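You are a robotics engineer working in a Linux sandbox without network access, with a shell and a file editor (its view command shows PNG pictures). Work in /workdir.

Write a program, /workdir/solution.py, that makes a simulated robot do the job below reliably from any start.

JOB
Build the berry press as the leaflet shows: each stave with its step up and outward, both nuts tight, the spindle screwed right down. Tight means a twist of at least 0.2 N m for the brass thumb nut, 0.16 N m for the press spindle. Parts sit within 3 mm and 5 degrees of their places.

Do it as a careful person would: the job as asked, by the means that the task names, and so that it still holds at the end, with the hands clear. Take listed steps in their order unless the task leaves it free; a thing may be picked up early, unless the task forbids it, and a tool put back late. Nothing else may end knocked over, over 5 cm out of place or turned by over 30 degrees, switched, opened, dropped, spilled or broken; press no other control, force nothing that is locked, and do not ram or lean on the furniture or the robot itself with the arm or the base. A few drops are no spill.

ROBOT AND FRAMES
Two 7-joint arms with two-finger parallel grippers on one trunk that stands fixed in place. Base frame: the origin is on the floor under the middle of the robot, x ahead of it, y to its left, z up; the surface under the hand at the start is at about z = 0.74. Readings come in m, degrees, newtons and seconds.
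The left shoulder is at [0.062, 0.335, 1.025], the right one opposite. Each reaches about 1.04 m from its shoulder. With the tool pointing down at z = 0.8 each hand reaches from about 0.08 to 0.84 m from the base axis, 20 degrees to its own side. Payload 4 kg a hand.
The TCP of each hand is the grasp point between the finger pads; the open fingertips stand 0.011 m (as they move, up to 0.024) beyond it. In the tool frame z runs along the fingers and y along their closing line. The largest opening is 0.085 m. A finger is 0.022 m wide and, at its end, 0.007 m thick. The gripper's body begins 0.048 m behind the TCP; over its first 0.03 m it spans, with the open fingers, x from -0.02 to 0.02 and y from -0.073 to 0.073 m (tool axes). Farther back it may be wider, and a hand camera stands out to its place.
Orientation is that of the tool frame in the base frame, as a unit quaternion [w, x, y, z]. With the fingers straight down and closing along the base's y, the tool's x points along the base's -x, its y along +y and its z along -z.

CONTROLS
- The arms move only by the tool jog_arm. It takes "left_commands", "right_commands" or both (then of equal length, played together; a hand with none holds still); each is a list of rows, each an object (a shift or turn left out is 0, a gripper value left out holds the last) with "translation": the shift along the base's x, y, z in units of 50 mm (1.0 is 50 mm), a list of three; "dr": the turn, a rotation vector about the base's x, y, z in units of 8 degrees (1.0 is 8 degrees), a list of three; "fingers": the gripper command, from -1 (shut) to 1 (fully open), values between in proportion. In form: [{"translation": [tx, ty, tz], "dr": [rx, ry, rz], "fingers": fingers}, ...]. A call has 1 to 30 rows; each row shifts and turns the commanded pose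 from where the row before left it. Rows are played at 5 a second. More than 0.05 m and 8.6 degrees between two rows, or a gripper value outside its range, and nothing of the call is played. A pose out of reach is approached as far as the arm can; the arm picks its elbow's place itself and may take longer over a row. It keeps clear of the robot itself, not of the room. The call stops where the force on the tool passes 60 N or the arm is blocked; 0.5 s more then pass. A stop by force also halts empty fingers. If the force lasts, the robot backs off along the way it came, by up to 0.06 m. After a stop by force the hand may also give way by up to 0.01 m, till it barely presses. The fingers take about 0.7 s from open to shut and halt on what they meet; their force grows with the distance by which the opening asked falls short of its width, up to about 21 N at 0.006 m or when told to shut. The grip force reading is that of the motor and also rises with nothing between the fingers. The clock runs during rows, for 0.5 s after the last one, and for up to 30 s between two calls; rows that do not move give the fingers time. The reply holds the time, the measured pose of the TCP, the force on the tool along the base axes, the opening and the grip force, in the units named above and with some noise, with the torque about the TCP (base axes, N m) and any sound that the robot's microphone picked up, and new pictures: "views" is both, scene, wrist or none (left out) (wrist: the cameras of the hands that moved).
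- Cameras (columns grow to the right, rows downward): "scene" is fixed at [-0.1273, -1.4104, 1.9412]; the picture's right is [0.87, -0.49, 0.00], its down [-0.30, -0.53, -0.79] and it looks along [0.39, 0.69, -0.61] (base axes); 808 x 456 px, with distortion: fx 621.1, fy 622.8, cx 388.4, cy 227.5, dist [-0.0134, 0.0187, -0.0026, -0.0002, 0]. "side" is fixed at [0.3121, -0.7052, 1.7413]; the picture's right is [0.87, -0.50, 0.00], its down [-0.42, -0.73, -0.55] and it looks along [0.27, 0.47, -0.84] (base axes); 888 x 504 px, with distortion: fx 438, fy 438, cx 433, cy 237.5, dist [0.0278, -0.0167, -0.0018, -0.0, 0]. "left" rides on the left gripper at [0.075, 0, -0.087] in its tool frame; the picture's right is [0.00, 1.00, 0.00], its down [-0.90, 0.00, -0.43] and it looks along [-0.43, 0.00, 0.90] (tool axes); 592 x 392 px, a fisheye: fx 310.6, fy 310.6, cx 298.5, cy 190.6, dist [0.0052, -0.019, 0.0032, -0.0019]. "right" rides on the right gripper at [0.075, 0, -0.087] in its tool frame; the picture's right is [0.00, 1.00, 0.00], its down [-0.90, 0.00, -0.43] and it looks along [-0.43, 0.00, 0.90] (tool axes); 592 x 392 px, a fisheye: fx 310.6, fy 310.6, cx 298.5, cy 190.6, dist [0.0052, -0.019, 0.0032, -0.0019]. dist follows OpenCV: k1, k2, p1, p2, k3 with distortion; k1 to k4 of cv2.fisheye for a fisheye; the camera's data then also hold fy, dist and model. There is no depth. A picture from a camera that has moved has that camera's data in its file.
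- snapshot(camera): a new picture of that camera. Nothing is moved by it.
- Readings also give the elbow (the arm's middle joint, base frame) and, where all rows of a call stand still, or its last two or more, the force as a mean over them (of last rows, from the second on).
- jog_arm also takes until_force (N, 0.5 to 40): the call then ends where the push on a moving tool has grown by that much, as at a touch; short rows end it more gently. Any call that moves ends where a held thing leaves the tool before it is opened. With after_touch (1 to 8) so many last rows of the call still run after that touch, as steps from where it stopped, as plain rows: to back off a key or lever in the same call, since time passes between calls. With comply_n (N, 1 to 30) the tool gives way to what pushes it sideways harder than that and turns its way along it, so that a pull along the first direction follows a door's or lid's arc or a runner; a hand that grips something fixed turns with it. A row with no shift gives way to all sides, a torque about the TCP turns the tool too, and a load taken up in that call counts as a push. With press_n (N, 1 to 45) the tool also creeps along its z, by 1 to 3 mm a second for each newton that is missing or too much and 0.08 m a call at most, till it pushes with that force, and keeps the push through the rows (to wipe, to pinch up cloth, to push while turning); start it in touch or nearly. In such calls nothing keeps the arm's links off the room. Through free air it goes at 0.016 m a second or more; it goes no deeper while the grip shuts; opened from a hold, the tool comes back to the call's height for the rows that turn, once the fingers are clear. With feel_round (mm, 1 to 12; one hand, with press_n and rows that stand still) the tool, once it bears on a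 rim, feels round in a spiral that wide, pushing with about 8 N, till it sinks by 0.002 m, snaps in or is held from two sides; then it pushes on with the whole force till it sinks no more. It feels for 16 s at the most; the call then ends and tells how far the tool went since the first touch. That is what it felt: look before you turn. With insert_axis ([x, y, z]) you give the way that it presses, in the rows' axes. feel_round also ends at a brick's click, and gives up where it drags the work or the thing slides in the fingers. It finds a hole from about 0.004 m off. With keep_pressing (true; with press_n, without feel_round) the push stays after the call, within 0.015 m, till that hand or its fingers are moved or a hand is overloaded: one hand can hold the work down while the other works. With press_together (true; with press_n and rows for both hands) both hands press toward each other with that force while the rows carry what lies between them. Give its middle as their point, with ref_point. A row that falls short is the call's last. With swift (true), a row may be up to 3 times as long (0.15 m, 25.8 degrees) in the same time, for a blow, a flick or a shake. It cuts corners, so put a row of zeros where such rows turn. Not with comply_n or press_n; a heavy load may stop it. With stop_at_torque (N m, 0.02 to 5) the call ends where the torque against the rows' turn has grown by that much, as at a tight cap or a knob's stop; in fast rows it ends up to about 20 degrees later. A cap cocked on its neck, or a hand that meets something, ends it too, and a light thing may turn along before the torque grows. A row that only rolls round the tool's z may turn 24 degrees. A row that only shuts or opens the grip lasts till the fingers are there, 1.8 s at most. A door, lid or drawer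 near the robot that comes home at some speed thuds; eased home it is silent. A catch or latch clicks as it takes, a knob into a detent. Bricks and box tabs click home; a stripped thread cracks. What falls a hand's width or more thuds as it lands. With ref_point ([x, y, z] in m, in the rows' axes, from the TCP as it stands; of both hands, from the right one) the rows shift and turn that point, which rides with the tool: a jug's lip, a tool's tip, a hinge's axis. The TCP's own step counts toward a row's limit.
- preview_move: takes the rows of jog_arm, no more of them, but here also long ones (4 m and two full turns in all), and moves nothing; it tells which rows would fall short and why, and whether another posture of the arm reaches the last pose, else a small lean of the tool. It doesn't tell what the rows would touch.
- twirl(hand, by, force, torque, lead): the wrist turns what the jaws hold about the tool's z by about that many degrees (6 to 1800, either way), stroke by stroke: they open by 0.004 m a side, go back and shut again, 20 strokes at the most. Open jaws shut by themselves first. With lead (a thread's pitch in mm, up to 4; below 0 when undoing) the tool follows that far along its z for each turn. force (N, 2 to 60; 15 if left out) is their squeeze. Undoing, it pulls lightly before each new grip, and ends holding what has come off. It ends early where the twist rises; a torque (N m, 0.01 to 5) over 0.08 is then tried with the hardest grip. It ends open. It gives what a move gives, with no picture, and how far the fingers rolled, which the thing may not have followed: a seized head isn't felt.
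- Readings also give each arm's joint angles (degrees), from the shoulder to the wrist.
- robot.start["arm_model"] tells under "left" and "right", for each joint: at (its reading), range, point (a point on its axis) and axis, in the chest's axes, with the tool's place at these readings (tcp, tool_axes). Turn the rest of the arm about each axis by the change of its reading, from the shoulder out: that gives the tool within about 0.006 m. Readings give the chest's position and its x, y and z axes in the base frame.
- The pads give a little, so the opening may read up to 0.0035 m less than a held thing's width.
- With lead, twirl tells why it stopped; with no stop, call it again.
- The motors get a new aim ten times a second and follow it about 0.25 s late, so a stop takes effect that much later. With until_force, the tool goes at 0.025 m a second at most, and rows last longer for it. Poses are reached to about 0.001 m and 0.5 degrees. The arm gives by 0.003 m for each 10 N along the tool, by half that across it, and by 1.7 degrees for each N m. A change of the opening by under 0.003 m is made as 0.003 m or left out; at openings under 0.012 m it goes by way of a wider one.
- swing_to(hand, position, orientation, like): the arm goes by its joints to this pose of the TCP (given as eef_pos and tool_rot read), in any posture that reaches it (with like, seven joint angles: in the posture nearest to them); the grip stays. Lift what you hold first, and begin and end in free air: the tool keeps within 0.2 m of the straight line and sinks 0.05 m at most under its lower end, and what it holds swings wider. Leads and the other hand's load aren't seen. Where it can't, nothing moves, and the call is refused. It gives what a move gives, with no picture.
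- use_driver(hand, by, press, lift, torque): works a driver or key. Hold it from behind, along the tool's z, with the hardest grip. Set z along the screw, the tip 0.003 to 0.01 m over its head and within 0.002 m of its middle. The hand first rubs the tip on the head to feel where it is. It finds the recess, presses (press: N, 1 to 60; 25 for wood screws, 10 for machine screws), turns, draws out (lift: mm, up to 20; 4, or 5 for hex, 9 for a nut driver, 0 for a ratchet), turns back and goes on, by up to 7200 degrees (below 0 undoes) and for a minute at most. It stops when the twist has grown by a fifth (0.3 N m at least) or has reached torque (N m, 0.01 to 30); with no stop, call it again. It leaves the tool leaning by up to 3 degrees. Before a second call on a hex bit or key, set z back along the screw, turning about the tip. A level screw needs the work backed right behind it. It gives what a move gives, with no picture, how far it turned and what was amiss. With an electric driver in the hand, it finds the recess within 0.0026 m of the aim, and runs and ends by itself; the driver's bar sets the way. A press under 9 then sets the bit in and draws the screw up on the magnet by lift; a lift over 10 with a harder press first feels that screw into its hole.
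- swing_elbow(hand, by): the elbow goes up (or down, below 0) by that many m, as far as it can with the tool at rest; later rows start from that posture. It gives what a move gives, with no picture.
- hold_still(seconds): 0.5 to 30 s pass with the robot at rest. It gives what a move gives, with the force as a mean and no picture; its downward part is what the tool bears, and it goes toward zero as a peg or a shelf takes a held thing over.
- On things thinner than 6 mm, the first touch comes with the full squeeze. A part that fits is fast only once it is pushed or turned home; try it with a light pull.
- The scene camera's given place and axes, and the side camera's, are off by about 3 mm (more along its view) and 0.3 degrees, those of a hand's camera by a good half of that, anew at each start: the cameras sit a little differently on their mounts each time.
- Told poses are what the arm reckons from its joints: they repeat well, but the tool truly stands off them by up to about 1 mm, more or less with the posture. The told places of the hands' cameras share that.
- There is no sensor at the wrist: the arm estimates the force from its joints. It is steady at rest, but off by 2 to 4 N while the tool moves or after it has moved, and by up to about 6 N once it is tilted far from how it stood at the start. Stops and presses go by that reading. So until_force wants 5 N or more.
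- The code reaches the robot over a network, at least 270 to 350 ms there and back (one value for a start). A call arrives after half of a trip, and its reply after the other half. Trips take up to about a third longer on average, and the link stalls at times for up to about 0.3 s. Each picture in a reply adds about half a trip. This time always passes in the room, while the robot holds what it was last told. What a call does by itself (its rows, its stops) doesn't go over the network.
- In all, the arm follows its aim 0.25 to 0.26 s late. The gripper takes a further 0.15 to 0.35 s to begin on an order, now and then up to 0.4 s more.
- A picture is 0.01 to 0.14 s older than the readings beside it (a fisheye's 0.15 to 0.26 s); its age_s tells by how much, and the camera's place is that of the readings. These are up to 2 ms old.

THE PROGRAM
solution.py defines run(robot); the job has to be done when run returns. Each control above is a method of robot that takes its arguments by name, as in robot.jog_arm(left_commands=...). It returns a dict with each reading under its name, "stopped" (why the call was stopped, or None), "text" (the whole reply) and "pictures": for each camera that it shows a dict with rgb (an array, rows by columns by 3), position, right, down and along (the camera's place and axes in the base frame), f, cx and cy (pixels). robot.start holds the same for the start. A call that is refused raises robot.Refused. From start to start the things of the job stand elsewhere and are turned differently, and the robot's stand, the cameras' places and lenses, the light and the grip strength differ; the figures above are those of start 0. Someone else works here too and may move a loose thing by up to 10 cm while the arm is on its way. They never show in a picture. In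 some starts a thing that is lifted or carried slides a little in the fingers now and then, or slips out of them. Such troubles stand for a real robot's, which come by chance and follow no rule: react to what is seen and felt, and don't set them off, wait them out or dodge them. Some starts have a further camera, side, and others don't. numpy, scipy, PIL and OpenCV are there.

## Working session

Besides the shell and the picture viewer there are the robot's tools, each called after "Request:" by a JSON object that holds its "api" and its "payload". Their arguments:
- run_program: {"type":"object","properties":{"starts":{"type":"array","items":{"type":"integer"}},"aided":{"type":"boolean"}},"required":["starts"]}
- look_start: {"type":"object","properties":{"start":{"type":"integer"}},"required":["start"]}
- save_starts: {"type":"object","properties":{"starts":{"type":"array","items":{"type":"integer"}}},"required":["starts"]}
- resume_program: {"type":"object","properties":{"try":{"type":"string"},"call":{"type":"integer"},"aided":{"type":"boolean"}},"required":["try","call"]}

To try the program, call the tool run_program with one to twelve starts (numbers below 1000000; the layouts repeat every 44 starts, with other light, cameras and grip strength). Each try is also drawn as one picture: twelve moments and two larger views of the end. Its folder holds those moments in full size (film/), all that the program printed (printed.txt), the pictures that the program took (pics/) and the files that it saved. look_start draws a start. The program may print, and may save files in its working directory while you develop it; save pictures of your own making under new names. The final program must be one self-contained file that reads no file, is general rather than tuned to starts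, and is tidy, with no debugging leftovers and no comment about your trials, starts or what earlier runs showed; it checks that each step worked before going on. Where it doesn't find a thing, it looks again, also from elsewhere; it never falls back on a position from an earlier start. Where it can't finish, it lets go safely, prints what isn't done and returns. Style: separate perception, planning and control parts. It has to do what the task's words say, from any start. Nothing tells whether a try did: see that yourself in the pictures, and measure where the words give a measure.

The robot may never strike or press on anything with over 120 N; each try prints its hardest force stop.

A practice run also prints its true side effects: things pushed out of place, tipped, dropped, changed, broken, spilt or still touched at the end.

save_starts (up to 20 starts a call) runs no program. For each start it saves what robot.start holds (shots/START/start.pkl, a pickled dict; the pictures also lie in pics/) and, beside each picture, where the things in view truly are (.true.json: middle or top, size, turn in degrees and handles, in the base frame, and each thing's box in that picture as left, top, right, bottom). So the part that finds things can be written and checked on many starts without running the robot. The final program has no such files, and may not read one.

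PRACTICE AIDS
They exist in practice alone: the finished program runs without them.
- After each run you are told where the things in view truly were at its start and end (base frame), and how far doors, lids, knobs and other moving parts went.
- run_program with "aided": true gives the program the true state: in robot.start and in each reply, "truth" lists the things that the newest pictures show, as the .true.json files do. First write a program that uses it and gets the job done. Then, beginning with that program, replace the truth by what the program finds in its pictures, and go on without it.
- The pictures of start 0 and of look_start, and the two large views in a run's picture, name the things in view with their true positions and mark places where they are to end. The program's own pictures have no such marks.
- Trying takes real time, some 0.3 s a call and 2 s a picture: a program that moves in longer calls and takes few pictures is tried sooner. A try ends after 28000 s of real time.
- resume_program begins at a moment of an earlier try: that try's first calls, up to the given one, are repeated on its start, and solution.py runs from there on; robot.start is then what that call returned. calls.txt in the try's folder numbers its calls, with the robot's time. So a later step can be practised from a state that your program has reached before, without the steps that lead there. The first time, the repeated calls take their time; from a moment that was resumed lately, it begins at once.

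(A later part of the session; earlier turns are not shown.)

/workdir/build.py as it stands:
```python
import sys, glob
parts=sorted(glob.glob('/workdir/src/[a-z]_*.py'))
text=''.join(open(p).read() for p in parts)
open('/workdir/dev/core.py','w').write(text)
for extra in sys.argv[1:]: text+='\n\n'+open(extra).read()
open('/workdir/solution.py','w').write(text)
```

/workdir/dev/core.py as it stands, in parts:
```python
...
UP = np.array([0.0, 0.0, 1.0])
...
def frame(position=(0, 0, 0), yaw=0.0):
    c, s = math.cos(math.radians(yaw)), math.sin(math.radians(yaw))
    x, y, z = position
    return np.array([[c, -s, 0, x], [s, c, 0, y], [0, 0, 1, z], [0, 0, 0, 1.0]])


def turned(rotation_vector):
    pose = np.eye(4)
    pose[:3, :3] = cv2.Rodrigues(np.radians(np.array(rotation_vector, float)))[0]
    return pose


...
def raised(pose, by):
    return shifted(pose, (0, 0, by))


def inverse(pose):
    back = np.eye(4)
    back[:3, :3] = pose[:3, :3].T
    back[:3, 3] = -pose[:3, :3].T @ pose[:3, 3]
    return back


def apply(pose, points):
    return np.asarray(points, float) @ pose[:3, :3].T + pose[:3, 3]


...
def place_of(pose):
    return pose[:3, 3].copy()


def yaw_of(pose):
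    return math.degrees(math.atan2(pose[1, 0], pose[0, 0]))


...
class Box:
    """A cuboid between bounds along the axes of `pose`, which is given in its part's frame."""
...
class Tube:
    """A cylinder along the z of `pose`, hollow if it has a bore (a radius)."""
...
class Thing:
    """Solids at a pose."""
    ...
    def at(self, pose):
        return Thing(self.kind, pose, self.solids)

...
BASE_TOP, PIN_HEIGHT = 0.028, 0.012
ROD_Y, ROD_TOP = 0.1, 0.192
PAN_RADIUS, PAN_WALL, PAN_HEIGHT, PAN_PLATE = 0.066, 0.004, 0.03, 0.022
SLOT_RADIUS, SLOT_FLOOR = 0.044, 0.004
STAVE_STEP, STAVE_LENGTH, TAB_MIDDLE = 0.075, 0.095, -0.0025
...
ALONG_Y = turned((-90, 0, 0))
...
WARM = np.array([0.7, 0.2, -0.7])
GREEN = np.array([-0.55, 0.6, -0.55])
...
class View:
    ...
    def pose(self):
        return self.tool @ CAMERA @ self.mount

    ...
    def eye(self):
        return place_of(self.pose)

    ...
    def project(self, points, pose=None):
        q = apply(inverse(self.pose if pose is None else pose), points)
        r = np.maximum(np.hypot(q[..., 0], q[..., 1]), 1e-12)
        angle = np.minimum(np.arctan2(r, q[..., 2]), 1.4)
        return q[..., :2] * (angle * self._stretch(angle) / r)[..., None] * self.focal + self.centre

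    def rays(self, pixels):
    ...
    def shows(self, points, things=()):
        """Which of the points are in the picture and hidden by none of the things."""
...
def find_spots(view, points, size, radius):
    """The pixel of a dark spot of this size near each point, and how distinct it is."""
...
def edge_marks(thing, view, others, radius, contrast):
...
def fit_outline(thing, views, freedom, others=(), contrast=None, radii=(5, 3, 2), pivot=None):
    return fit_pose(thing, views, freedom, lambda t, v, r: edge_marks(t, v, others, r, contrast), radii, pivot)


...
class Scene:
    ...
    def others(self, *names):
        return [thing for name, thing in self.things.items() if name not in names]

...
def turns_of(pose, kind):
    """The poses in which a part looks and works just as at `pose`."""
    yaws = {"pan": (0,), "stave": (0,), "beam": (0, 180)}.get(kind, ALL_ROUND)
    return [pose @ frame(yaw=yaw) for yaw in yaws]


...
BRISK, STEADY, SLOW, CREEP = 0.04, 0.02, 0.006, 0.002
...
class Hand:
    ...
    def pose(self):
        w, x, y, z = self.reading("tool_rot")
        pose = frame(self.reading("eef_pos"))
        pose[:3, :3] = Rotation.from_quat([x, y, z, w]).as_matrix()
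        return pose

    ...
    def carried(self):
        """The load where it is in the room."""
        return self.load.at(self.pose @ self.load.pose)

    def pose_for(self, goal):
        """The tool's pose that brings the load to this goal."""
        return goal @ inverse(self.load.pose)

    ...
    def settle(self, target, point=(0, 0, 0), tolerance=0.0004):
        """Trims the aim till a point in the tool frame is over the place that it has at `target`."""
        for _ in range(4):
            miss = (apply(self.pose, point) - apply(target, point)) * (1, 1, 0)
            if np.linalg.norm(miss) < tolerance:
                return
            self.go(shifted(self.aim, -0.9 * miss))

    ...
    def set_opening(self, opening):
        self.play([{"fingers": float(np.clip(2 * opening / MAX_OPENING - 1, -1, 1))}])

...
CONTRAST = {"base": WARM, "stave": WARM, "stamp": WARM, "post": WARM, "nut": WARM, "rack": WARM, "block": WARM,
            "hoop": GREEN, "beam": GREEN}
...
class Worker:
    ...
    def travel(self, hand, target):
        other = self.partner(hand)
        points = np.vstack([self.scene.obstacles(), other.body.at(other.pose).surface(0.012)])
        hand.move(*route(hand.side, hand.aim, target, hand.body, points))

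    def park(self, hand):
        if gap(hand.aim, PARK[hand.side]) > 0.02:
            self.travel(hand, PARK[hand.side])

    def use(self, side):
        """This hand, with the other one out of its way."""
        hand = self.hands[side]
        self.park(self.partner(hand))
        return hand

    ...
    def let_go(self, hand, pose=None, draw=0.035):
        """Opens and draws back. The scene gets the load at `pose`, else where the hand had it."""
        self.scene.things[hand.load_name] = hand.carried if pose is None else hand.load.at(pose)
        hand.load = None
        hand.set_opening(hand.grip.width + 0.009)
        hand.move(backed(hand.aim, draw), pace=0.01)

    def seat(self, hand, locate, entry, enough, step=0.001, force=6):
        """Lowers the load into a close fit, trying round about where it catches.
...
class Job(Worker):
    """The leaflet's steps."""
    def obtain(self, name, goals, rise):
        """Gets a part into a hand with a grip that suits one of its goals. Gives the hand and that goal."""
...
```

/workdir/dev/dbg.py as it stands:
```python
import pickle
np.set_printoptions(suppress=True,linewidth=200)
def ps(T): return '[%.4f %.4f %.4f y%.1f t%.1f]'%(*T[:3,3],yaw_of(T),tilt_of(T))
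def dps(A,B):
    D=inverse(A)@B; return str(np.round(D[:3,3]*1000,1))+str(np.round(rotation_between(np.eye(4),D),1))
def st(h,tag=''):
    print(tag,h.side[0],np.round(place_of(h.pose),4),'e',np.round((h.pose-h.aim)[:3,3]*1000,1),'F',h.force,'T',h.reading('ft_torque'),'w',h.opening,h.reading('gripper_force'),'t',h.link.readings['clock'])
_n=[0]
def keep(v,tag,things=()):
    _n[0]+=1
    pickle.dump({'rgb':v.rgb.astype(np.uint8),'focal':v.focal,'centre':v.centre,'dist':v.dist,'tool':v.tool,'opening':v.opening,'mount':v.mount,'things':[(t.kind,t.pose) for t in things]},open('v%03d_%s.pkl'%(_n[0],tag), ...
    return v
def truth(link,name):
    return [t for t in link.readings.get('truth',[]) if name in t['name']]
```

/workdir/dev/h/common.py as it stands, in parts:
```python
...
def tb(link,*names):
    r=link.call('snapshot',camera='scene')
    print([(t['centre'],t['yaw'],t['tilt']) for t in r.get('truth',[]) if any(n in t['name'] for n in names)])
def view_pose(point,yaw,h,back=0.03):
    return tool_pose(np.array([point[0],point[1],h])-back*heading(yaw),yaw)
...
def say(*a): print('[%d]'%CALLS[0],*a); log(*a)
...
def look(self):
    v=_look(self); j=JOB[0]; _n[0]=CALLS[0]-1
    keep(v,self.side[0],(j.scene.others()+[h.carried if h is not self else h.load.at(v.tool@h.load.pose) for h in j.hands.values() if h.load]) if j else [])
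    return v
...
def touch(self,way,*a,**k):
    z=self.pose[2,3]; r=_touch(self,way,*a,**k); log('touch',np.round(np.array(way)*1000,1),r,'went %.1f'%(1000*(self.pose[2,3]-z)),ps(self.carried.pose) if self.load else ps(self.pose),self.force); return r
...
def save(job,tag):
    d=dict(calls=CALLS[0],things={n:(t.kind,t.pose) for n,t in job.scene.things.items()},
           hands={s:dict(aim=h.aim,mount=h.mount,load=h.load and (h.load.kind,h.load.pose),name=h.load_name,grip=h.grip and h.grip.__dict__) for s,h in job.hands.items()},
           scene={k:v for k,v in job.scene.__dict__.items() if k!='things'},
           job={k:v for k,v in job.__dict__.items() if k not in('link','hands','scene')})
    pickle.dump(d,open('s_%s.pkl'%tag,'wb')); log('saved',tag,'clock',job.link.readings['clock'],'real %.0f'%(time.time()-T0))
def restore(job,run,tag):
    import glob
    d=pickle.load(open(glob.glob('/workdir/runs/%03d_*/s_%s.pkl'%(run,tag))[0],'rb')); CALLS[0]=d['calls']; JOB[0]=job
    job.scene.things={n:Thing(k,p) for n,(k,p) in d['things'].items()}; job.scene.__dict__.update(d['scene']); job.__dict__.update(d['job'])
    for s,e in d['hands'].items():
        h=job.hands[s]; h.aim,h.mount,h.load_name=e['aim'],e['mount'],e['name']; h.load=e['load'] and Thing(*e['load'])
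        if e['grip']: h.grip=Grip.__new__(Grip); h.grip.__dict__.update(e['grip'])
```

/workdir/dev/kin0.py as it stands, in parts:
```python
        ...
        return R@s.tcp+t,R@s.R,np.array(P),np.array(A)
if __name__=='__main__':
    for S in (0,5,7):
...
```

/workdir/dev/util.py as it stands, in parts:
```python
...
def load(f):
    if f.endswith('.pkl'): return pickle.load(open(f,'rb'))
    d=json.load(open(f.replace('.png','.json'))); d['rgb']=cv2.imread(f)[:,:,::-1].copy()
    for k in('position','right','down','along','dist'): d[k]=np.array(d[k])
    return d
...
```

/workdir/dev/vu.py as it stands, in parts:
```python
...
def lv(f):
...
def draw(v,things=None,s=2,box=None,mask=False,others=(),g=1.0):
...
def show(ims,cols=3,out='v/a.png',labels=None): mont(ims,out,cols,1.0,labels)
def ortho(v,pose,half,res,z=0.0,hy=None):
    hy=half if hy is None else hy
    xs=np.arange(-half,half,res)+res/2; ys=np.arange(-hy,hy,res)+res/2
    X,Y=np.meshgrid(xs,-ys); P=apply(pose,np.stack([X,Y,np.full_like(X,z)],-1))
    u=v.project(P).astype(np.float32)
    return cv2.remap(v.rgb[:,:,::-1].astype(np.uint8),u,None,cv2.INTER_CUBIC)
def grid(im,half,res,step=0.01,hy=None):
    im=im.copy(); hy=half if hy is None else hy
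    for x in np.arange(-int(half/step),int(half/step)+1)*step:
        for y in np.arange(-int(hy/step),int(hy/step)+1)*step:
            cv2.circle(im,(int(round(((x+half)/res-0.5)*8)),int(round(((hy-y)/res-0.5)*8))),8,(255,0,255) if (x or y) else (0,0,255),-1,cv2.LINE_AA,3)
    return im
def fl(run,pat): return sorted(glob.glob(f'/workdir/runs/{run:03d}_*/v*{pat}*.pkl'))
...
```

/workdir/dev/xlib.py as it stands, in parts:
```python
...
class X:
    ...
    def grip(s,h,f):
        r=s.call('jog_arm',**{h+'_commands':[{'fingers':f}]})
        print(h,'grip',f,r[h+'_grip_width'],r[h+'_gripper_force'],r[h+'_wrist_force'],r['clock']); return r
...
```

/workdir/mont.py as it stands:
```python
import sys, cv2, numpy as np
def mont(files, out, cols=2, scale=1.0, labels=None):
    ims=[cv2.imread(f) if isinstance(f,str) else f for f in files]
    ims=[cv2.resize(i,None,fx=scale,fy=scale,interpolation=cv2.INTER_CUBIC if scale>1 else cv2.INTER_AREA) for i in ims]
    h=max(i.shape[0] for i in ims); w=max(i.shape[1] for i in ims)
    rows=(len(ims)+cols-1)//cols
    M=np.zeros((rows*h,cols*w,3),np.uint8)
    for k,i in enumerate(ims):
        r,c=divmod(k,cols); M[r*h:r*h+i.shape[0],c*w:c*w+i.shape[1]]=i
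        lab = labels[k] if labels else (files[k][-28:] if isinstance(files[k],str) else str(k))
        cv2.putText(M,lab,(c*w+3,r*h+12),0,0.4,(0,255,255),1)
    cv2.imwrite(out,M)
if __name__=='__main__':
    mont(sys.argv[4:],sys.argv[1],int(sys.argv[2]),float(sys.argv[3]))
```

View /workdir/v/a.png

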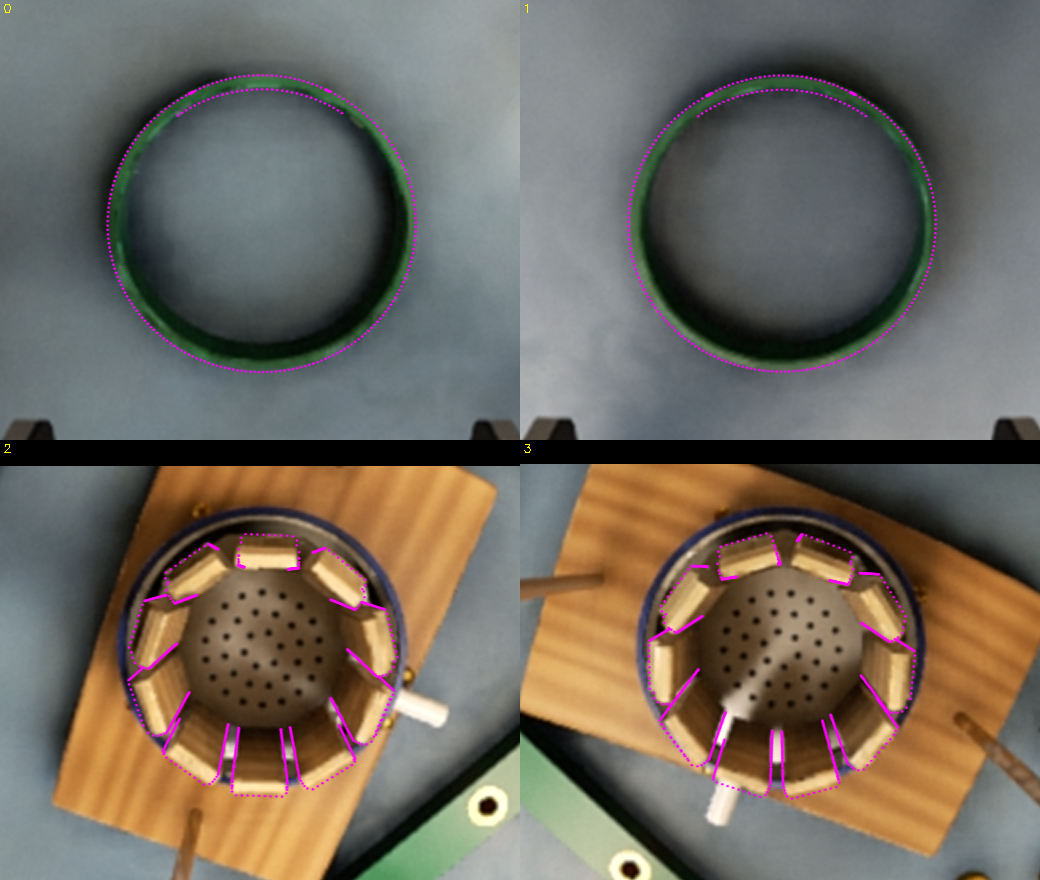

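```bash
cd /workdir; cat > dev/h/p9.py <<'EOF'
def run(robot):
    job=Job(robot); restore(job,20,'staves')
    L,R=job.hands['left'],job.hands['right']; S=job.scene
    pan=S['pan']
    hand,goal=job.obtain('hoop',turns_of(pan.pose@frame((0,0,SLOT_FLOOR+STAVE_STEP+0.014)),'hoop'),0.05)
    say(hand.side,ps(goal),ps(hand.grip.pose)); st(hand,'held')
    v=hand.look()
    t=hand.load.at(v.tool@hand.load.pose)
    f=fit_outline(t,[v],(0.002,0.002,0.002,5,5,3),S.others(),GREEN,(10,6,4,3,2),v.tool@frame((0,0,0.016)))
    hand.load.pose=inverse(v.tool)@f.pose; say(ps(f.pose))
    job.travel(hand,raised(hand.pose_for(goal),0.025))
    v=hand.look(); st(hand,'over')
    save(job,'hoopover')
    hand.settle(hand.aim)
    hand.touch(-0.03*UP,6); st(hand,'down'); say(dps(goal,hand.carried.pose))
    hand.look()
    job.let_go(hand,raised(goal,-0.014)); hand.look()
    tb(job.link,'hoop')
    save(job,'hoop')
EOF
python3 build.py dev/dbg.py dev/h/common.py dev/h/p9.py
```

```text
(no output)
```

Request:
{"api": "resume_program", "payload": {"try": "020_start5", "call": 307, "aided": true}}

```text
start 5: the program ran to its end; ended at 621 s after 24 calls; force stops 0; side effects: none; picture: runs/022_start5/film.png
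truly, at the start (base frame, m): press base middle [0.576, 0.033, 0.836], turned -92.0 degrees; juice pan middle [0.543, 0.297, 0.755], turned -95.0 degrees; basket stave middle [0.564, -0.144, 0.792], turned -96.0 degrees; basket stave middle [0.559, -0.186, 0.792], turned -96.0 degrees; basket stave middle [0.555, -0.228, 0.792], turned -96.0 degrees; basket stave middle [0.55, -0.269, 0.792], turned -96.0 degrees; basket stave middle [0.546, -0.311, 0.792], turned -96.0 degrees; basket stave middle [0.616, -0.15, 0.792], turned -96.0 degrees; basket stave middle [0.611, -0.192, 0.792], turned -96.0 degrees; basket stave middle [0.607, -0.233, 0.792], turned -96.0 degrees; basket stave middle [0.602, -0.275, 0.792], turned -96.0 degrees; basket stave middle [0.597, -0.317, 0.792], turned -96.0 degrees; green hoop middle [0.598, 0.473, 0.748], turned 63.0 degrees; press stamp middle [0.378, 0.372, 0.788], turned -66.0 degrees; press post middle [0.424, 0.212, 0.802], turned -5.0 degrees; press post middle [0.414, 0.455, 0.802], turned 87.0 degrees
truly, at the end (base frame, m): press base middle [0.51, 0.037, 0.836], turned -81.0 degrees; juice pan middle [0.494, 0.036, 0.783], turned -80.0 degrees; basket stave middle [0.531, 0.0, 0.819], turned 28.0 degrees; basket stave middle [0.55, 0.019, 0.819], turned 64.0 degrees; basket stave middle [0.553, 0.047, 0.819], turned 100.0 degrees; basket stave middle [0.541, 0.07, 0.819], turned 136.0 degrees; basket stave middle [0.516, 0.083, 0.819], turned 172.0 degrees; basket stave middle [0.489, 0.078, 0.819], turned -152.0 degrees; basket stave middle [0.471, 0.058, 0.819], turned -116.0 degrees; basket stave middle [0.467, 0.032, 0.819], turned -80.0 degrees; basket stave middle [0.48, 0.008, 0.82], turned -44.0 degrees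; basket stave middle [0.504, -0.004, 0.82], turned -8.0 degrees; green hoop middle [0.511, 0.04, 0.855], turned 14.0 degrees; press stamp middle [0.378, 0.372, 0.788], turned -66.0 degrees; press post middle [0.424, 0.212, 0.802], turned -5.0 degrees; press post middle [0.414, 0.455, 0.802], turned 87.0 degrees
[318] left [0.5102 0.0389 0.8610 y-50.2 t0.0] [-0.0242 0.0420 0.0334 y30.0 t180.0]
held l [0.574  0.5151 0.8032] e [-0.   0.5 -0.2] F [-1.2  1.  -2.4] T [-0.1, -0.26, -0.19] w 0.0043 40.3 t 598.5
[319] [0.5979 0.4729 0.7669 y-0.6 t1.2]
over l [0.5264 0.0857 0.9219] e [ 0.5  1.1 -0.3] F [-0.6  2.  -0.9] T [-0.12, -0.4, 0.01] w 0.0043 40.0 t 605.9
down l [0.5257 0.0851 0.8917] e [ 0.4  1.2 -0.5] F [-1.2  1.5 -0.4] T [-0.06, -0.24, 0.03] w 0.0043 40.1 t 614.4
[326] [-0.4  0.1 -5.4][-0.  -0.2 -0. ]
[([0.511, 0.04, 0.855], 14.0, 0)]
```

```bash
cd /workdir; cat runs/022_start5/log.txt; cd dev; cat > t.py <<'EOF'
from vu import *
vs=[lv(f) for f in fl(22,'')]
ims=[]
for v in vs:
    h=[t for t in v.things if t.kind=='hoop']
    ims.append(draw(v,h,s=1))
show(ims,2)
EOF
python3 t.py
```

```text
[310] fit hoop [0.7 0.1 0. ][ 0.   0.  -0.7] 0.86 293
[316] touch [  0.   0. -22.] False went -21.5 [0.5742 0.5151 0.7729 y29.3 t179.6] [-2.6  1.3  1.6]
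[318] left [0.5102 0.0389 0.8610 y-50.2 t0.0] [-0.0242 0.0420 0.0334 y30.0 t180.0]
[319] fit hoop [-0.1 -0.5 -2.3][-1.4  0.8  0.1] 0.95 250
[319] [0.5979 0.4729 0.7669 y-0.6 t1.2]
[321] saved hoopover clock 605.9 real 10
[326] touch [ -0.  -0. -30.] False went -29.8 [0.5100 0.0393 0.8556 y-50.2 t0.2] [-1.2  1.5 -0.4]
[326] [-0.4  0.1 -5.4][-0.  -0.2 -0. ]
[331] saved hoop clock 620.1 real 17
```

View /workdir/v/a.png

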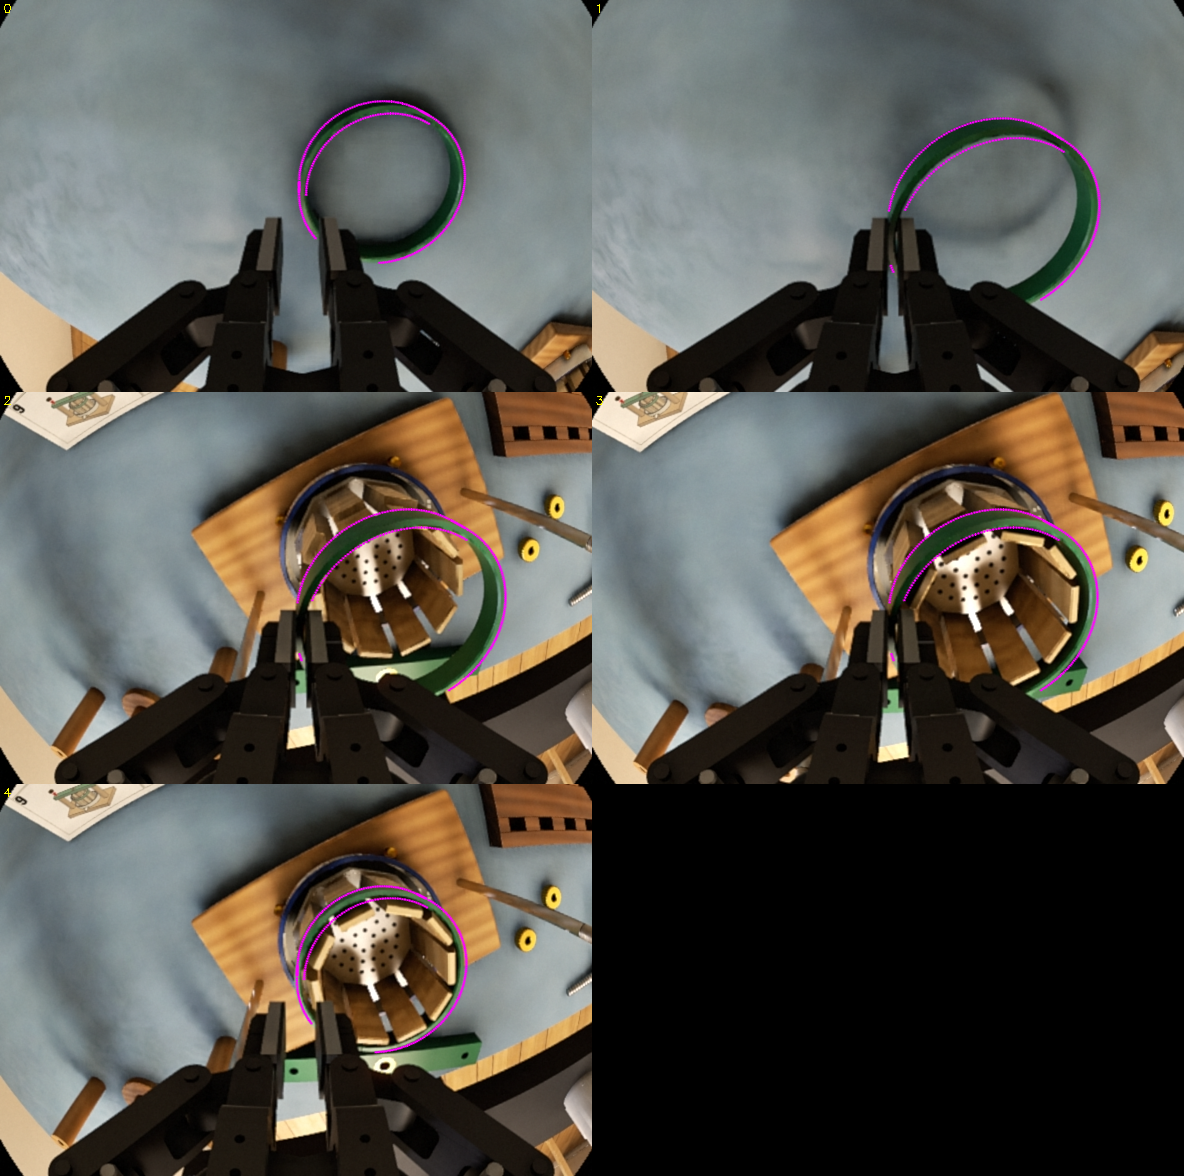

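```bash
cd /workdir
cat > dev/h/p10.py <<'EOF'
def held_fit(job,hand,free=(0.002,0.002,0.002,3,3,3)):
    v=hand.look()
    t=hand.load.at(v.tool@hand.load.pose)
    f=fit_outline(t,[v],free,job.scene.others(),CONTRAST.get(t.kind),(8,4,3,2),v.tool@frame((0,0,0.012)))
    return v,f
def run(robot):
    job=Job(robot); restore(job,22,'hoop')
    L,R=job.hands['left'],job.hands['right']; S=job.scene
    pan=S['pan']; base=S['base']
    hand,goal=job.obtain('stamp',turns_of(pan.pose@frame((0,0,PAN_PLATE)),'stamp'),0.1)
    say(hand.side,ps(goal)); st(hand,'held')
    v,f=held_fit(job,hand,(0.002,0.001,0.002,1,3,0)); hand.load.pose=inverse(v.tool)@f.pose
    job.travel(hand,raised(hand.pose_for(goal),0.09))
    v,f=held_fit(job,hand,(0.002,0.001,0.002,1,3,0)); st(hand,'over')
    hand.settle(hand.aim)
    hand.touch(-0.095*UP,6,SLOW); st(hand,'down'); say(dps(goal,hand.carried.pose))
    hand.look()
    job.let_go(hand,goal); hand.look()
    tb(job.link,'stamp')
    save(job,'stamp')
    for name,y in (('post0',ROD_Y),('post1',-ROD_Y)):
        del_pts=None
        goals=turns_of(base.pose@frame((0,y,BASE_TOP)),'post')
        hand,goal=job.obtain(name,goals,0.18)
        say(hand.side,ps(goal)); st(hand,'held')
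        v,f=held_fit(job,hand,(0.002,0.001,0.002,1,3,0))
        job.travel(hand,raised(hand.pose_for(goal),0.19))
        v,f=held_fit(job,hand,(0.002,0.001,0.002,1,3,0)); st(hand,'over')
        save(job,name+'over')
        break
EOF
python3 build.py dev/dbg.py dev/h/common.py dev/h/p10.py
```

```text
(no output)
```

Request:
{"api": "resume_program", "payload": {"try": "022_start5", "call": 331, "aided": true}}

```text
start 5: the program ran to its end; ended at 678 s after 30 calls; force stops 0; side effects: bp post2 is still touched; picture: runs/023_start5/film.png
truly, at the start (base frame, m): press base middle [0.576, 0.033, 0.836], turned -92.0 degrees; juice pan middle [0.543, 0.297, 0.755], turned -95.0 degrees; basket stave middle [0.564, -0.144, 0.792], turned -96.0 degrees; basket stave middle [0.559, -0.186, 0.792], turned -96.0 degrees; basket stave middle [0.555, -0.228, 0.792], turned -96.0 degrees; basket stave middle [0.55, -0.269, 0.792], turned -96.0 degrees; basket stave middle [0.546, -0.311, 0.792], turned -96.0 degrees; basket stave middle [0.616, -0.15, 0.792], turned -96.0 degrees; basket stave middle [0.611, -0.192, 0.792], turned -96.0 degrees; basket stave middle [0.607, -0.233, 0.792], turned -96.0 degrees; basket stave middle [0.602, -0.275, 0.792], turned -96.0 degrees; basket stave middle [0.597, -0.317, 0.792], turned -96.0 degrees; green hoop middle [0.598, 0.473, 0.748], turned 63.0 degrees; press stamp middle [0.378, 0.372, 0.788], turned -66.0 degrees; press post middle [0.424, 0.212, 0.802], turned -5.0 degrees; press post middle [0.414, 0.455, 0.802], turned 87.0 degrees
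truly, at the end (base frame, m): press base middle [0.51, 0.037, 0.836], turned -81.0 degrees; juice pan middle [0.494, 0.036, 0.783], turned -80.0 degrees; basket stave middle [0.531, 0.0, 0.819], turned 28.0 degrees; basket stave middle [0.55, 0.019, 0.819], turned 64.0 degrees; basket stave middle [0.553, 0.047, 0.819], turned 100.0 degrees; basket stave middle [0.541, 0.07, 0.819], turned 136.0 degrees; basket stave middle [0.516, 0.082, 0.819], turned 172.0 degrees; basket stave middle [0.489, 0.078, 0.819], turned -152.0 degrees; basket stave middle [0.471, 0.058, 0.819], turned -116.0 degrees; basket stave middle [0.467, 0.032, 0.819], turned -80.0 degrees; basket stave middle [0.48, 0.008, 0.82], turned -44.0 degrees; basket stave middle [0.504, -0.004, 0.82], turned -8.0 degrees; green hoop middle [0.511, 0.04, 0.855], turned 14.0 degrees; press stamp middle [0.51, 0.04, 0.838], turned -85.0 degrees; press post middle [0.424, 0.212, 0.802], turned -5.0 degrees; press post middle [0.525, -0.061, 1.021], turned 4.0 degrees
[340] left [0.5102 0.0389 0.7900 y-20.2 t0.0]
held l [0.3777 0.3726 0.873 ] e [ 0.9  0.6 -0.1] F [-0.2  0.7 -1.7] T [0.12, -0.14, 0.02] w 0.0279 43.1 t 635.1
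over l [0.5102 0.0403 0.9817] e [ 1.   0.4 -0.4] F [-0.2 -0.1 -0.7] T [0.06, -0.19, 0.01] w 0.0279 42.6 t 642.2
down l [0.5096 0.0391 0.8922] e [ 1.4 -0.4  0. ] F [0.3 0.7 1.2] T [-0.18, -0.14, 0.14] w 0.0279 43.0 t 648.3
[345] [ 0.6 -0.   0.1][ 0.3  0.1 -0.1]
[([0.51, 0.04, 0.838], -85.0, 0)]
[358] left [0.5247 -0.0620 0.7680 y-81.3 t0.0]
held l [0.4152 0.4553 0.8887] e [0.8 0.6 0.9] F [0.2 0.4 0.4] T [-0.19, -0.08, 0.03] w 0.0295 43.1 t 669.4
over l [ 0.5254 -0.0622  1.077 ] e [0.4 0.1 0.5] F [-0.8  1.2 -2. ] T [-0.16, -0.17, -0.02] w 0.0295 42.9 t 677.3
```

```bash
cd /workdir; cat runs/023_start5/log.txt | grep -v touch; cd dev; cat > t.py <<'EOF'
from vu import *
vs=[lv(f) for f in fl(23,'')]
ims=[]
for v in vs:
    h=[t for t in v.things if t.kind in('stamp','post')]
    ims.append(draw(v,h,s=1,box=(100,60,500,392)))
show(ims,4)
EOF
python3 t.py
```

```text
[334] fit stamp [-0.2  0.7  0. ][ 0.   0.  -1.3] 0.70 158
[340] left [0.5102 0.0389 0.7900 y-20.2 t0.0]
[341] fit stamp [-0.4 -0.5  0.4][0.1 0.8 0. ] 0.90 164
[343] fit stamp [-0.2  0.2 -0.7][-0.1 -0.4 -0. ] 0.68 168
[345] [ 0.6 -0.   0.1][ 0.3  0.1 -0.1]
[350] saved stamp clock 654.6 real 28
[353] fit post [1.5 0.5 0. ][0.  0.  2.3] 0.93 200
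[358] left [0.5247 -0.0620 0.7680 y-81.3 t0.0]
[359] fit post [-0.7 -0.5 -1.3][0.1 0.3 0. ] 0.81 176
[361] fit post [ 1.   0.3 -0.3][ 0.3 -0.5  0. ] 0.49 174
[361] saved post0over clock 677.3 real 36
```

View /workdir/v/a.png

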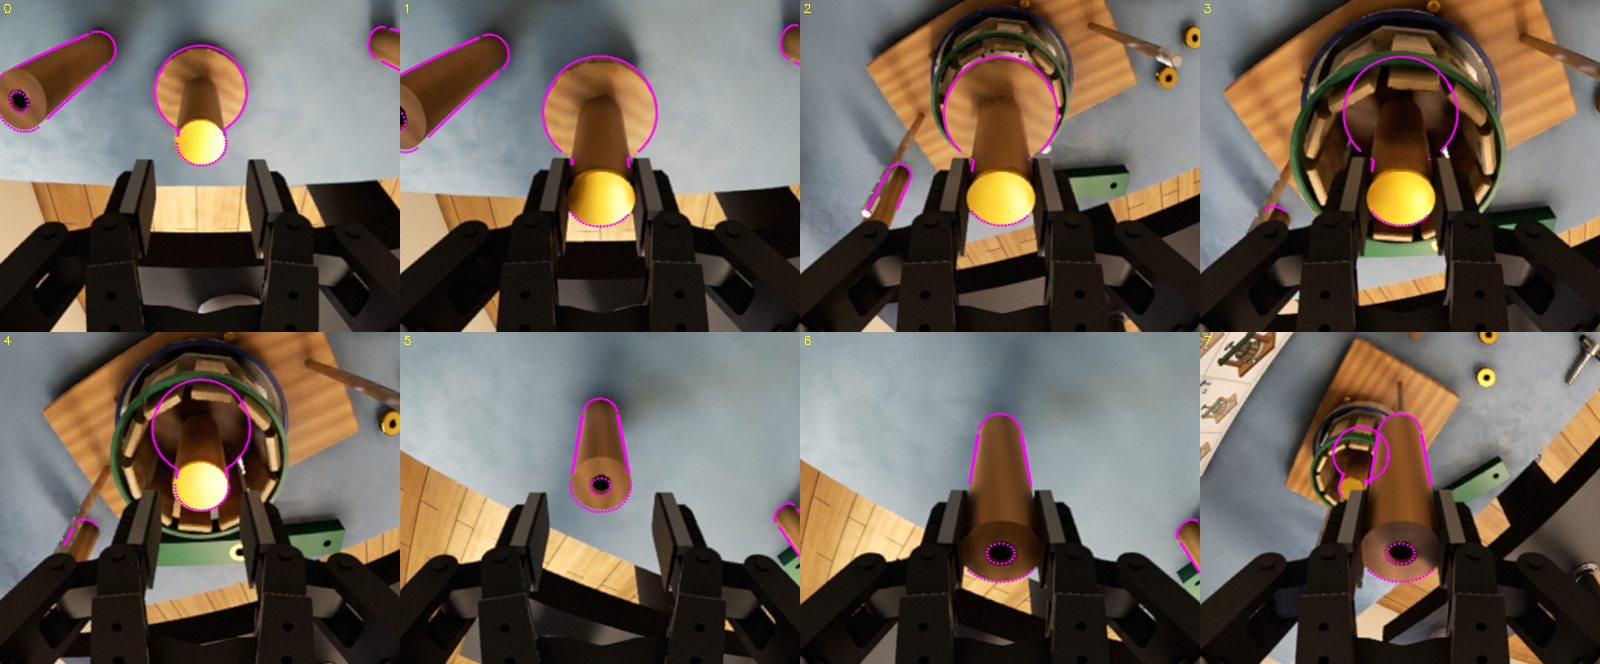

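```bash
cd /workdir; cat > dev/h/p11.py <<'EOF'
def held_fit(job,hand,free=(0.002,0.002,0.002,3,3,3)):
    v=hand.look()
    t=hand.load.at(v.tool@hand.load.pose)
    f=fit_outline(t,[v],free,job.scene.others(),CONTRAST.get(t.kind),(8,4,3,2),v.tool@frame((0,0,0.012)))
    return v,f
def run(robot):
    job=Job(robot); restore(job,23,'post0over')
    L,R=job.hands['left'],job.hands['right']; S=job.scene
    pan=S['pan']; base=S['base']
    hand=L
    for name,y in (('post0',ROD_Y),('post1',-ROD_Y)):
        if name=='post0':
            goal=base.pose@frame((0,y,BASE_TOP),yaw_of(L.carried.pose)-yaw_of(base.pose))
        else:
            hand,goal=job.obtain(name,turns_of(base.pose@frame((0,y,BASE_TOP)),'post'),0.18)
            v,f=held_fit(job,hand,(0.002,0.001,0.002,1,3,0)); hand.load.pose=inverse(v.tool)@f.pose
            job.travel(hand,raised(hand.pose_for(goal),0.18))
        job.seat(hand,lambda:goal,ROD_TOP-BASE_TOP,ROD_TOP-BASE_TOP-0.008); st(hand,'in')
        hand.touch(-0.165*UP,8,SLOW); st(hand,'down'); say(dps(goal,hand.carried.pose))
        job.let_go(hand,goal,0.08); hand.look()
        tb(job.link,'post')
    L.set_opening(0.085)
    b=S['beam']
    for p,yaw in ((0,-90),(0,0),(0.09,-17),(-0.09,-17)):
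        job.travel(L,view_pose(apply(b.pose,(p,0,0)),yaw,0.93 if p==0 else 0.9,0.03)); L.look()
    job.use('right'); R.set_opening(0.085)
    for n,yaw,h in (('nut0',-60,0.86),('nut1',-60,0.86),('spindle',0,0.82),('spindle',90,0.82)):
        job.travel(R,view_pose(place_of(S[n].pose),yaw,h,0.02)); R.look()
    job.park(R)
    save(job,'posts')
EOF
python3 build.py dev/dbg.py dev/h/common.py dev/h/p11.py
```

```text
(no output)
```

Request:
{"api": "resume_program", "payload": {"try": "023_start5", "call": 361, "aided": true}}

```text
start 5: the program ran to its end; ended at 778 s after 47 calls; force stops 0; side effects: none; picture: runs/024_start5/film.png
truly, at the start (base frame, m): press base middle [0.576, 0.033, 0.836], turned -92.0 degrees; juice pan middle [0.543, 0.297, 0.755], turned -95.0 degrees; basket stave middle [0.564, -0.144, 0.792], turned -96.0 degrees; basket stave middle [0.559, -0.186, 0.792], turned -96.0 degrees; basket stave middle [0.555, -0.228, 0.792], turned -96.0 degrees; basket stave middle [0.55, -0.269, 0.792], turned -96.0 degrees; basket stave middle [0.546, -0.311, 0.792], turned -96.0 degrees; basket stave middle [0.616, -0.15, 0.792], turned -96.0 degrees; basket stave middle [0.611, -0.192, 0.792], turned -96.0 degrees; basket stave middle [0.607, -0.233, 0.792], turned -96.0 degrees; basket stave middle [0.602, -0.275, 0.792], turned -96.0 degrees; basket stave middle [0.597, -0.317, 0.792], turned -96.0 degrees; green hoop middle [0.598, 0.473, 0.748], turned 63.0 degrees; press stamp middle [0.378, 0.372, 0.788], turned -66.0 degrees; press post middle [0.424, 0.212, 0.802], turned -5.0 degrees; press post middle [0.414, 0.455, 0.802], turned 87.0 degrees
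truly, at the end (base frame, m): press base middle [0.51, 0.037, 0.836], turned -81.0 degrees; juice pan middle [0.494, 0.036, 0.783], turned -80.0 degrees; basket stave middle [0.531, 0.0, 0.819], turned 28.0 degrees; basket stave middle [0.55, 0.019, 0.819], turned 64.0 degrees; basket stave middle [0.553, 0.047, 0.819], turned 100.0 degrees; basket stave middle [0.541, 0.07, 0.819], turned 136.0 degrees; basket stave middle [0.516, 0.082, 0.819], turned 172.0 degrees; basket stave middle [0.489, 0.078, 0.819], turned -152.0 degrees; basket stave middle [0.471, 0.058, 0.819], turned -116.0 degrees; basket stave middle [0.467, 0.032, 0.819], turned -80.0 degrees; basket stave middle [0.48, 0.008, 0.82], turned -44.0 degrees; basket stave middle [0.504, -0.004, 0.82], turned -8.0 degrees; green hoop middle [0.511, 0.04, 0.855], turned 14.0 degrees; press stamp middle [0.51, 0.04, 0.838], turned -85.0 degrees; press post middle [0.495, 0.137, 0.83], turned 0.0 degrees; press post middle [0.525, -0.062, 0.83], turned 5.0 degrees
in l [ 0.5246 -0.0623  1.0386] e [1.  0.4 0.1] F [-1.8  1.2 -0.8] T [0.0, -0.38, 0.1] w 0.0295 43.0 t 683.5
down l [ 0.525  -0.0628  0.8861] e [ 1.4 -0.1  0. ] F [0.6 1.5 1.1] T [-0.14, -0.16, -0.12] w 0.0291 43.1 t 691.1
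[366] [ 0.1  0.3 -0.4][ 0.1  0.2 -0. ]
[([0.424, 0.212, 0.802], -5.0, 0), ([0.525, -0.062, 0.83], 5.0, 0)]
in l [0.4965 0.1352 1.0399] e [1.1 0.3 0.4] F [-0.6  1.2 -1.9] T [-0.02, -0.14, 0.18] w 0.0276 42.8 t 719.9
down l [0.4954 0.1356 0.8857] e [0.  0.7 0. ] F [-1.3  0.7  0.1] T [0.13, -0.32, 0.11] w 0.0276 42.6 t 727.4
[384] [-0.5  0.5 -1.8][ 0.  -0.1 -0.1]
[([0.495, 0.137, 0.83], 0.0, 0), ([0.525, -0.062, 0.83], 5.0, 0)]
```

```bash
cd /workdir; cat runs/024_start5/log.txt; cd dev; cat > t.py <<'EOF'
from vu import *
vs=[lv(f) for f in fl(24,'')]
print(len(vs))
ims=[]
for v in vs[3:]:
    h=[t for t in v.things if t.kind in('beam','nut','spindle')]
    ims.append(draw(v,[],s=1,box=(60,20,540,330)))
show(ims,3)
EOF
python3 t.py
```

```text
[365] touch [ -0.  -0. -15.] False went -15.0 [0.5248 -0.0617 0.9201 y-81.3 t0.3] [-1.8  1.2 -0.8]
[366] touch [  -0.   -0. -165.] True went -152.5 [0.5250 -0.0621 0.7676 y-81.3 t0.2] [0.6 1.5 1.1]
[366] [ 0.1  0.3 -0.4][ 0.1  0.2 -0. ]
[373] fit post [-0.8  0.   0. ][0.  0.  3.5] 0.93 200
[376] touch [  0.   0. -22.] False went -22.9 [0.4231 0.2124 0.8574 y-26.9 t179.5] [-0.6  0.7 -0.8]
[379] fit post [-1.6  0.4 -1.8][-0.3 -0.3  0. ] 0.74 168
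[383] touch [ -0.  -0. -15.] False went -14.8 [0.4950 0.1357 0.9204 y8.6 t0.1] [-0.6  1.2 -1.9]
[384] touch [  -0.   -0. -165.] True went -154.2 [0.4939 0.1361 0.7662 y8.6 t0.1] [-1.3  0.7  0.1]
[384] [-0.5  0.5 -1.8][ 0.  -0.1 -0.1]
[408] saved posts clock 777.7 real 59
12
```

View /workdir/v/a.png

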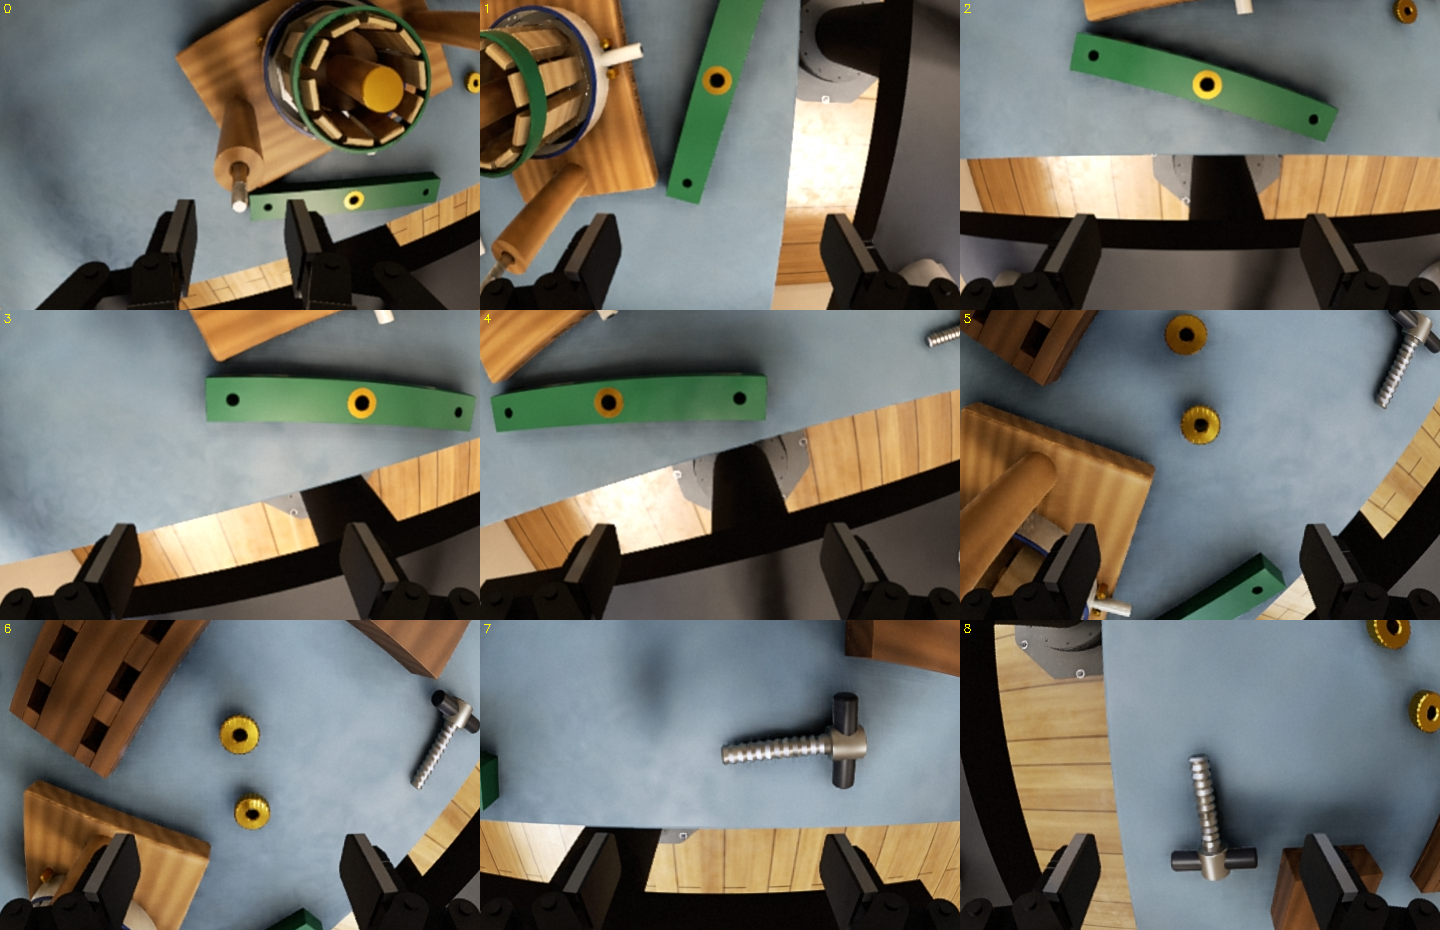

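```bash
cd /workdir/dev; cat > dims.py <<'EOF'
from vu import *
def fit_dims(make,x0,views,contrast=None,radii=(12,8,5,3,2,2),others=()):
    """make(x)->Thing ; numeric"""
    x=np.array(x0,float)
    for r in radii:
        t=make(x); data=[]
        for v in views:
            # per-solid local coordinates scaled by half sizes
            for k,s in enumerate(t.solids):
                if not s.paint: continue
                one=Thing(t.kind,t.pose,[copy.copy(q) for q in t.solids])
                for j,q in enumerate(one.solids):
                    if j!=k: q.paint=None
                P,px,n,w=edge_marks(one,v,others,r,contrast)
                if len(P): data.append((v,k,apply(inverse(t.pose@s.pose),P)/s.half,px,n,w))
        def res(y):
            tt=make(y)
            return np.concatenate([w*np.sum((v.project(apply(tt.pose@tt.solids[k].pose,L*tt.solids[k].half))-px)*n,1) for v,k,L,px,n,w in data]+[(y-x0)*1e-3])
        s=least_squares(res,x,loss='cauchy',f_scale=0.3*r,diff_step=1e-4); x=s.x
    return x,np.mean(np.abs(s.fun)<1),make(x)
if __name__=='__main__':
    vs=[lv(f) for f in fl(24,'')]
    B=vs[4:8]
    def beam(x): return Thing('beam',frame((x[0]/1e3,x[1]/1e3,0.74),x[2]),[Box((-x[3]/1e3,x[3]/1e3),(-x[4]/1e3,x[4]/1e3),(0,x[5]/1e3),'green')])
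    x,s,t=fit_dims(beam,[350,56,73,120,16,18],B+[vs[3],vs[8]],GREEN); print(np.round(x,2),s)
    # holes
    for y in (-0.1,0,0.1):
        A=np.zeros((3,3)); b=np.zeros(3)
        for v in B:
            p=apply(t.pose,[(y,0,x[5]/1e3)])
            if not v.shows(p)[0]: continue
            u,_=find_spots(v,p,0.0095,6); d=v.rays(u)[0]; M=np.eye(3)-np.outer(d,d); A+=M; b+=M@v.eye
        print(np.round(apply(inverse(t.pose),np.linalg.solve(A,b))*1000,2))
    def nut(x): return Thing('nut',frame((x[0]/1e3,x[1]/1e3,0.74)),[Tube(x[2]/1e3,(0,x[3]/1e3),'brass')])
    ns=[]
    for p in ((439,-140.6),(476,-187)):
        x2,s,tn=fit_dims(nut,[*p,12.5,14],vs[8:],WARM,(6,4,3,2)); print(np.round(x2,2),s); ns.append(tn)
    def sp(x):
        x=x/1e3
        return Thing('spindle',frame((x[0],x[1],0.74+x[3]),x[2]*1e3)@turned((0,x[4]*1e3,0)),[Tube(x[5],(0,x[6]),'a'),Tube(x[7],(x[6],x[8]),'b'),Tube(x[9],(-x[10],x[10]),'c',pose=frame((0,0,x[11]))@ALONG_Y)])
    x3,s,ts=fit_dims(sp,[335,-224,-84,6,88,6,60,9,80,6.5,28,70],vs[9:],None,(8,5,3,2,2)); print(np.round(x3,2),s)
    im=ortho(vs[5],t.pose,0.13,0.0002,x[5]/1e3,0.03)
    ims=[grid(im,0.13,0.0002,0.01,0.03)]+[draw(v,[ts],s=4,box=(apply(ts.pose,(0,0,0.045)),80,80)) for v in vs[10:]]+[draw(v,ns,s=4,box=(apply(ns[0].pose,(0,0,0.007)),40,40)) for v in vs[8:]]
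    cv2.imwrite('v/b.png',ims[0]); show(ims[1:],3)
EOF
python3 dims.py
```

```text
[353.71  50.44  73.24 120.03  17.02  21.03] 0.9499374217772215
[-99.61  -0.13  21.9 ]
[ 0.    0.1  21.56]
[100.07   0.28  20.97]
[ 438.98 -141.54   11.84   16.74] 0.7410714285714286
[ 476.5  -187.53   12.36   15.91] 0.8472906403940886
[ 335.26 -224.96  -82.61    7.89   89.08    4.26   60.68   10.34   78.72    6.77   26.97   69.3 ] 0.7667597765363129
```

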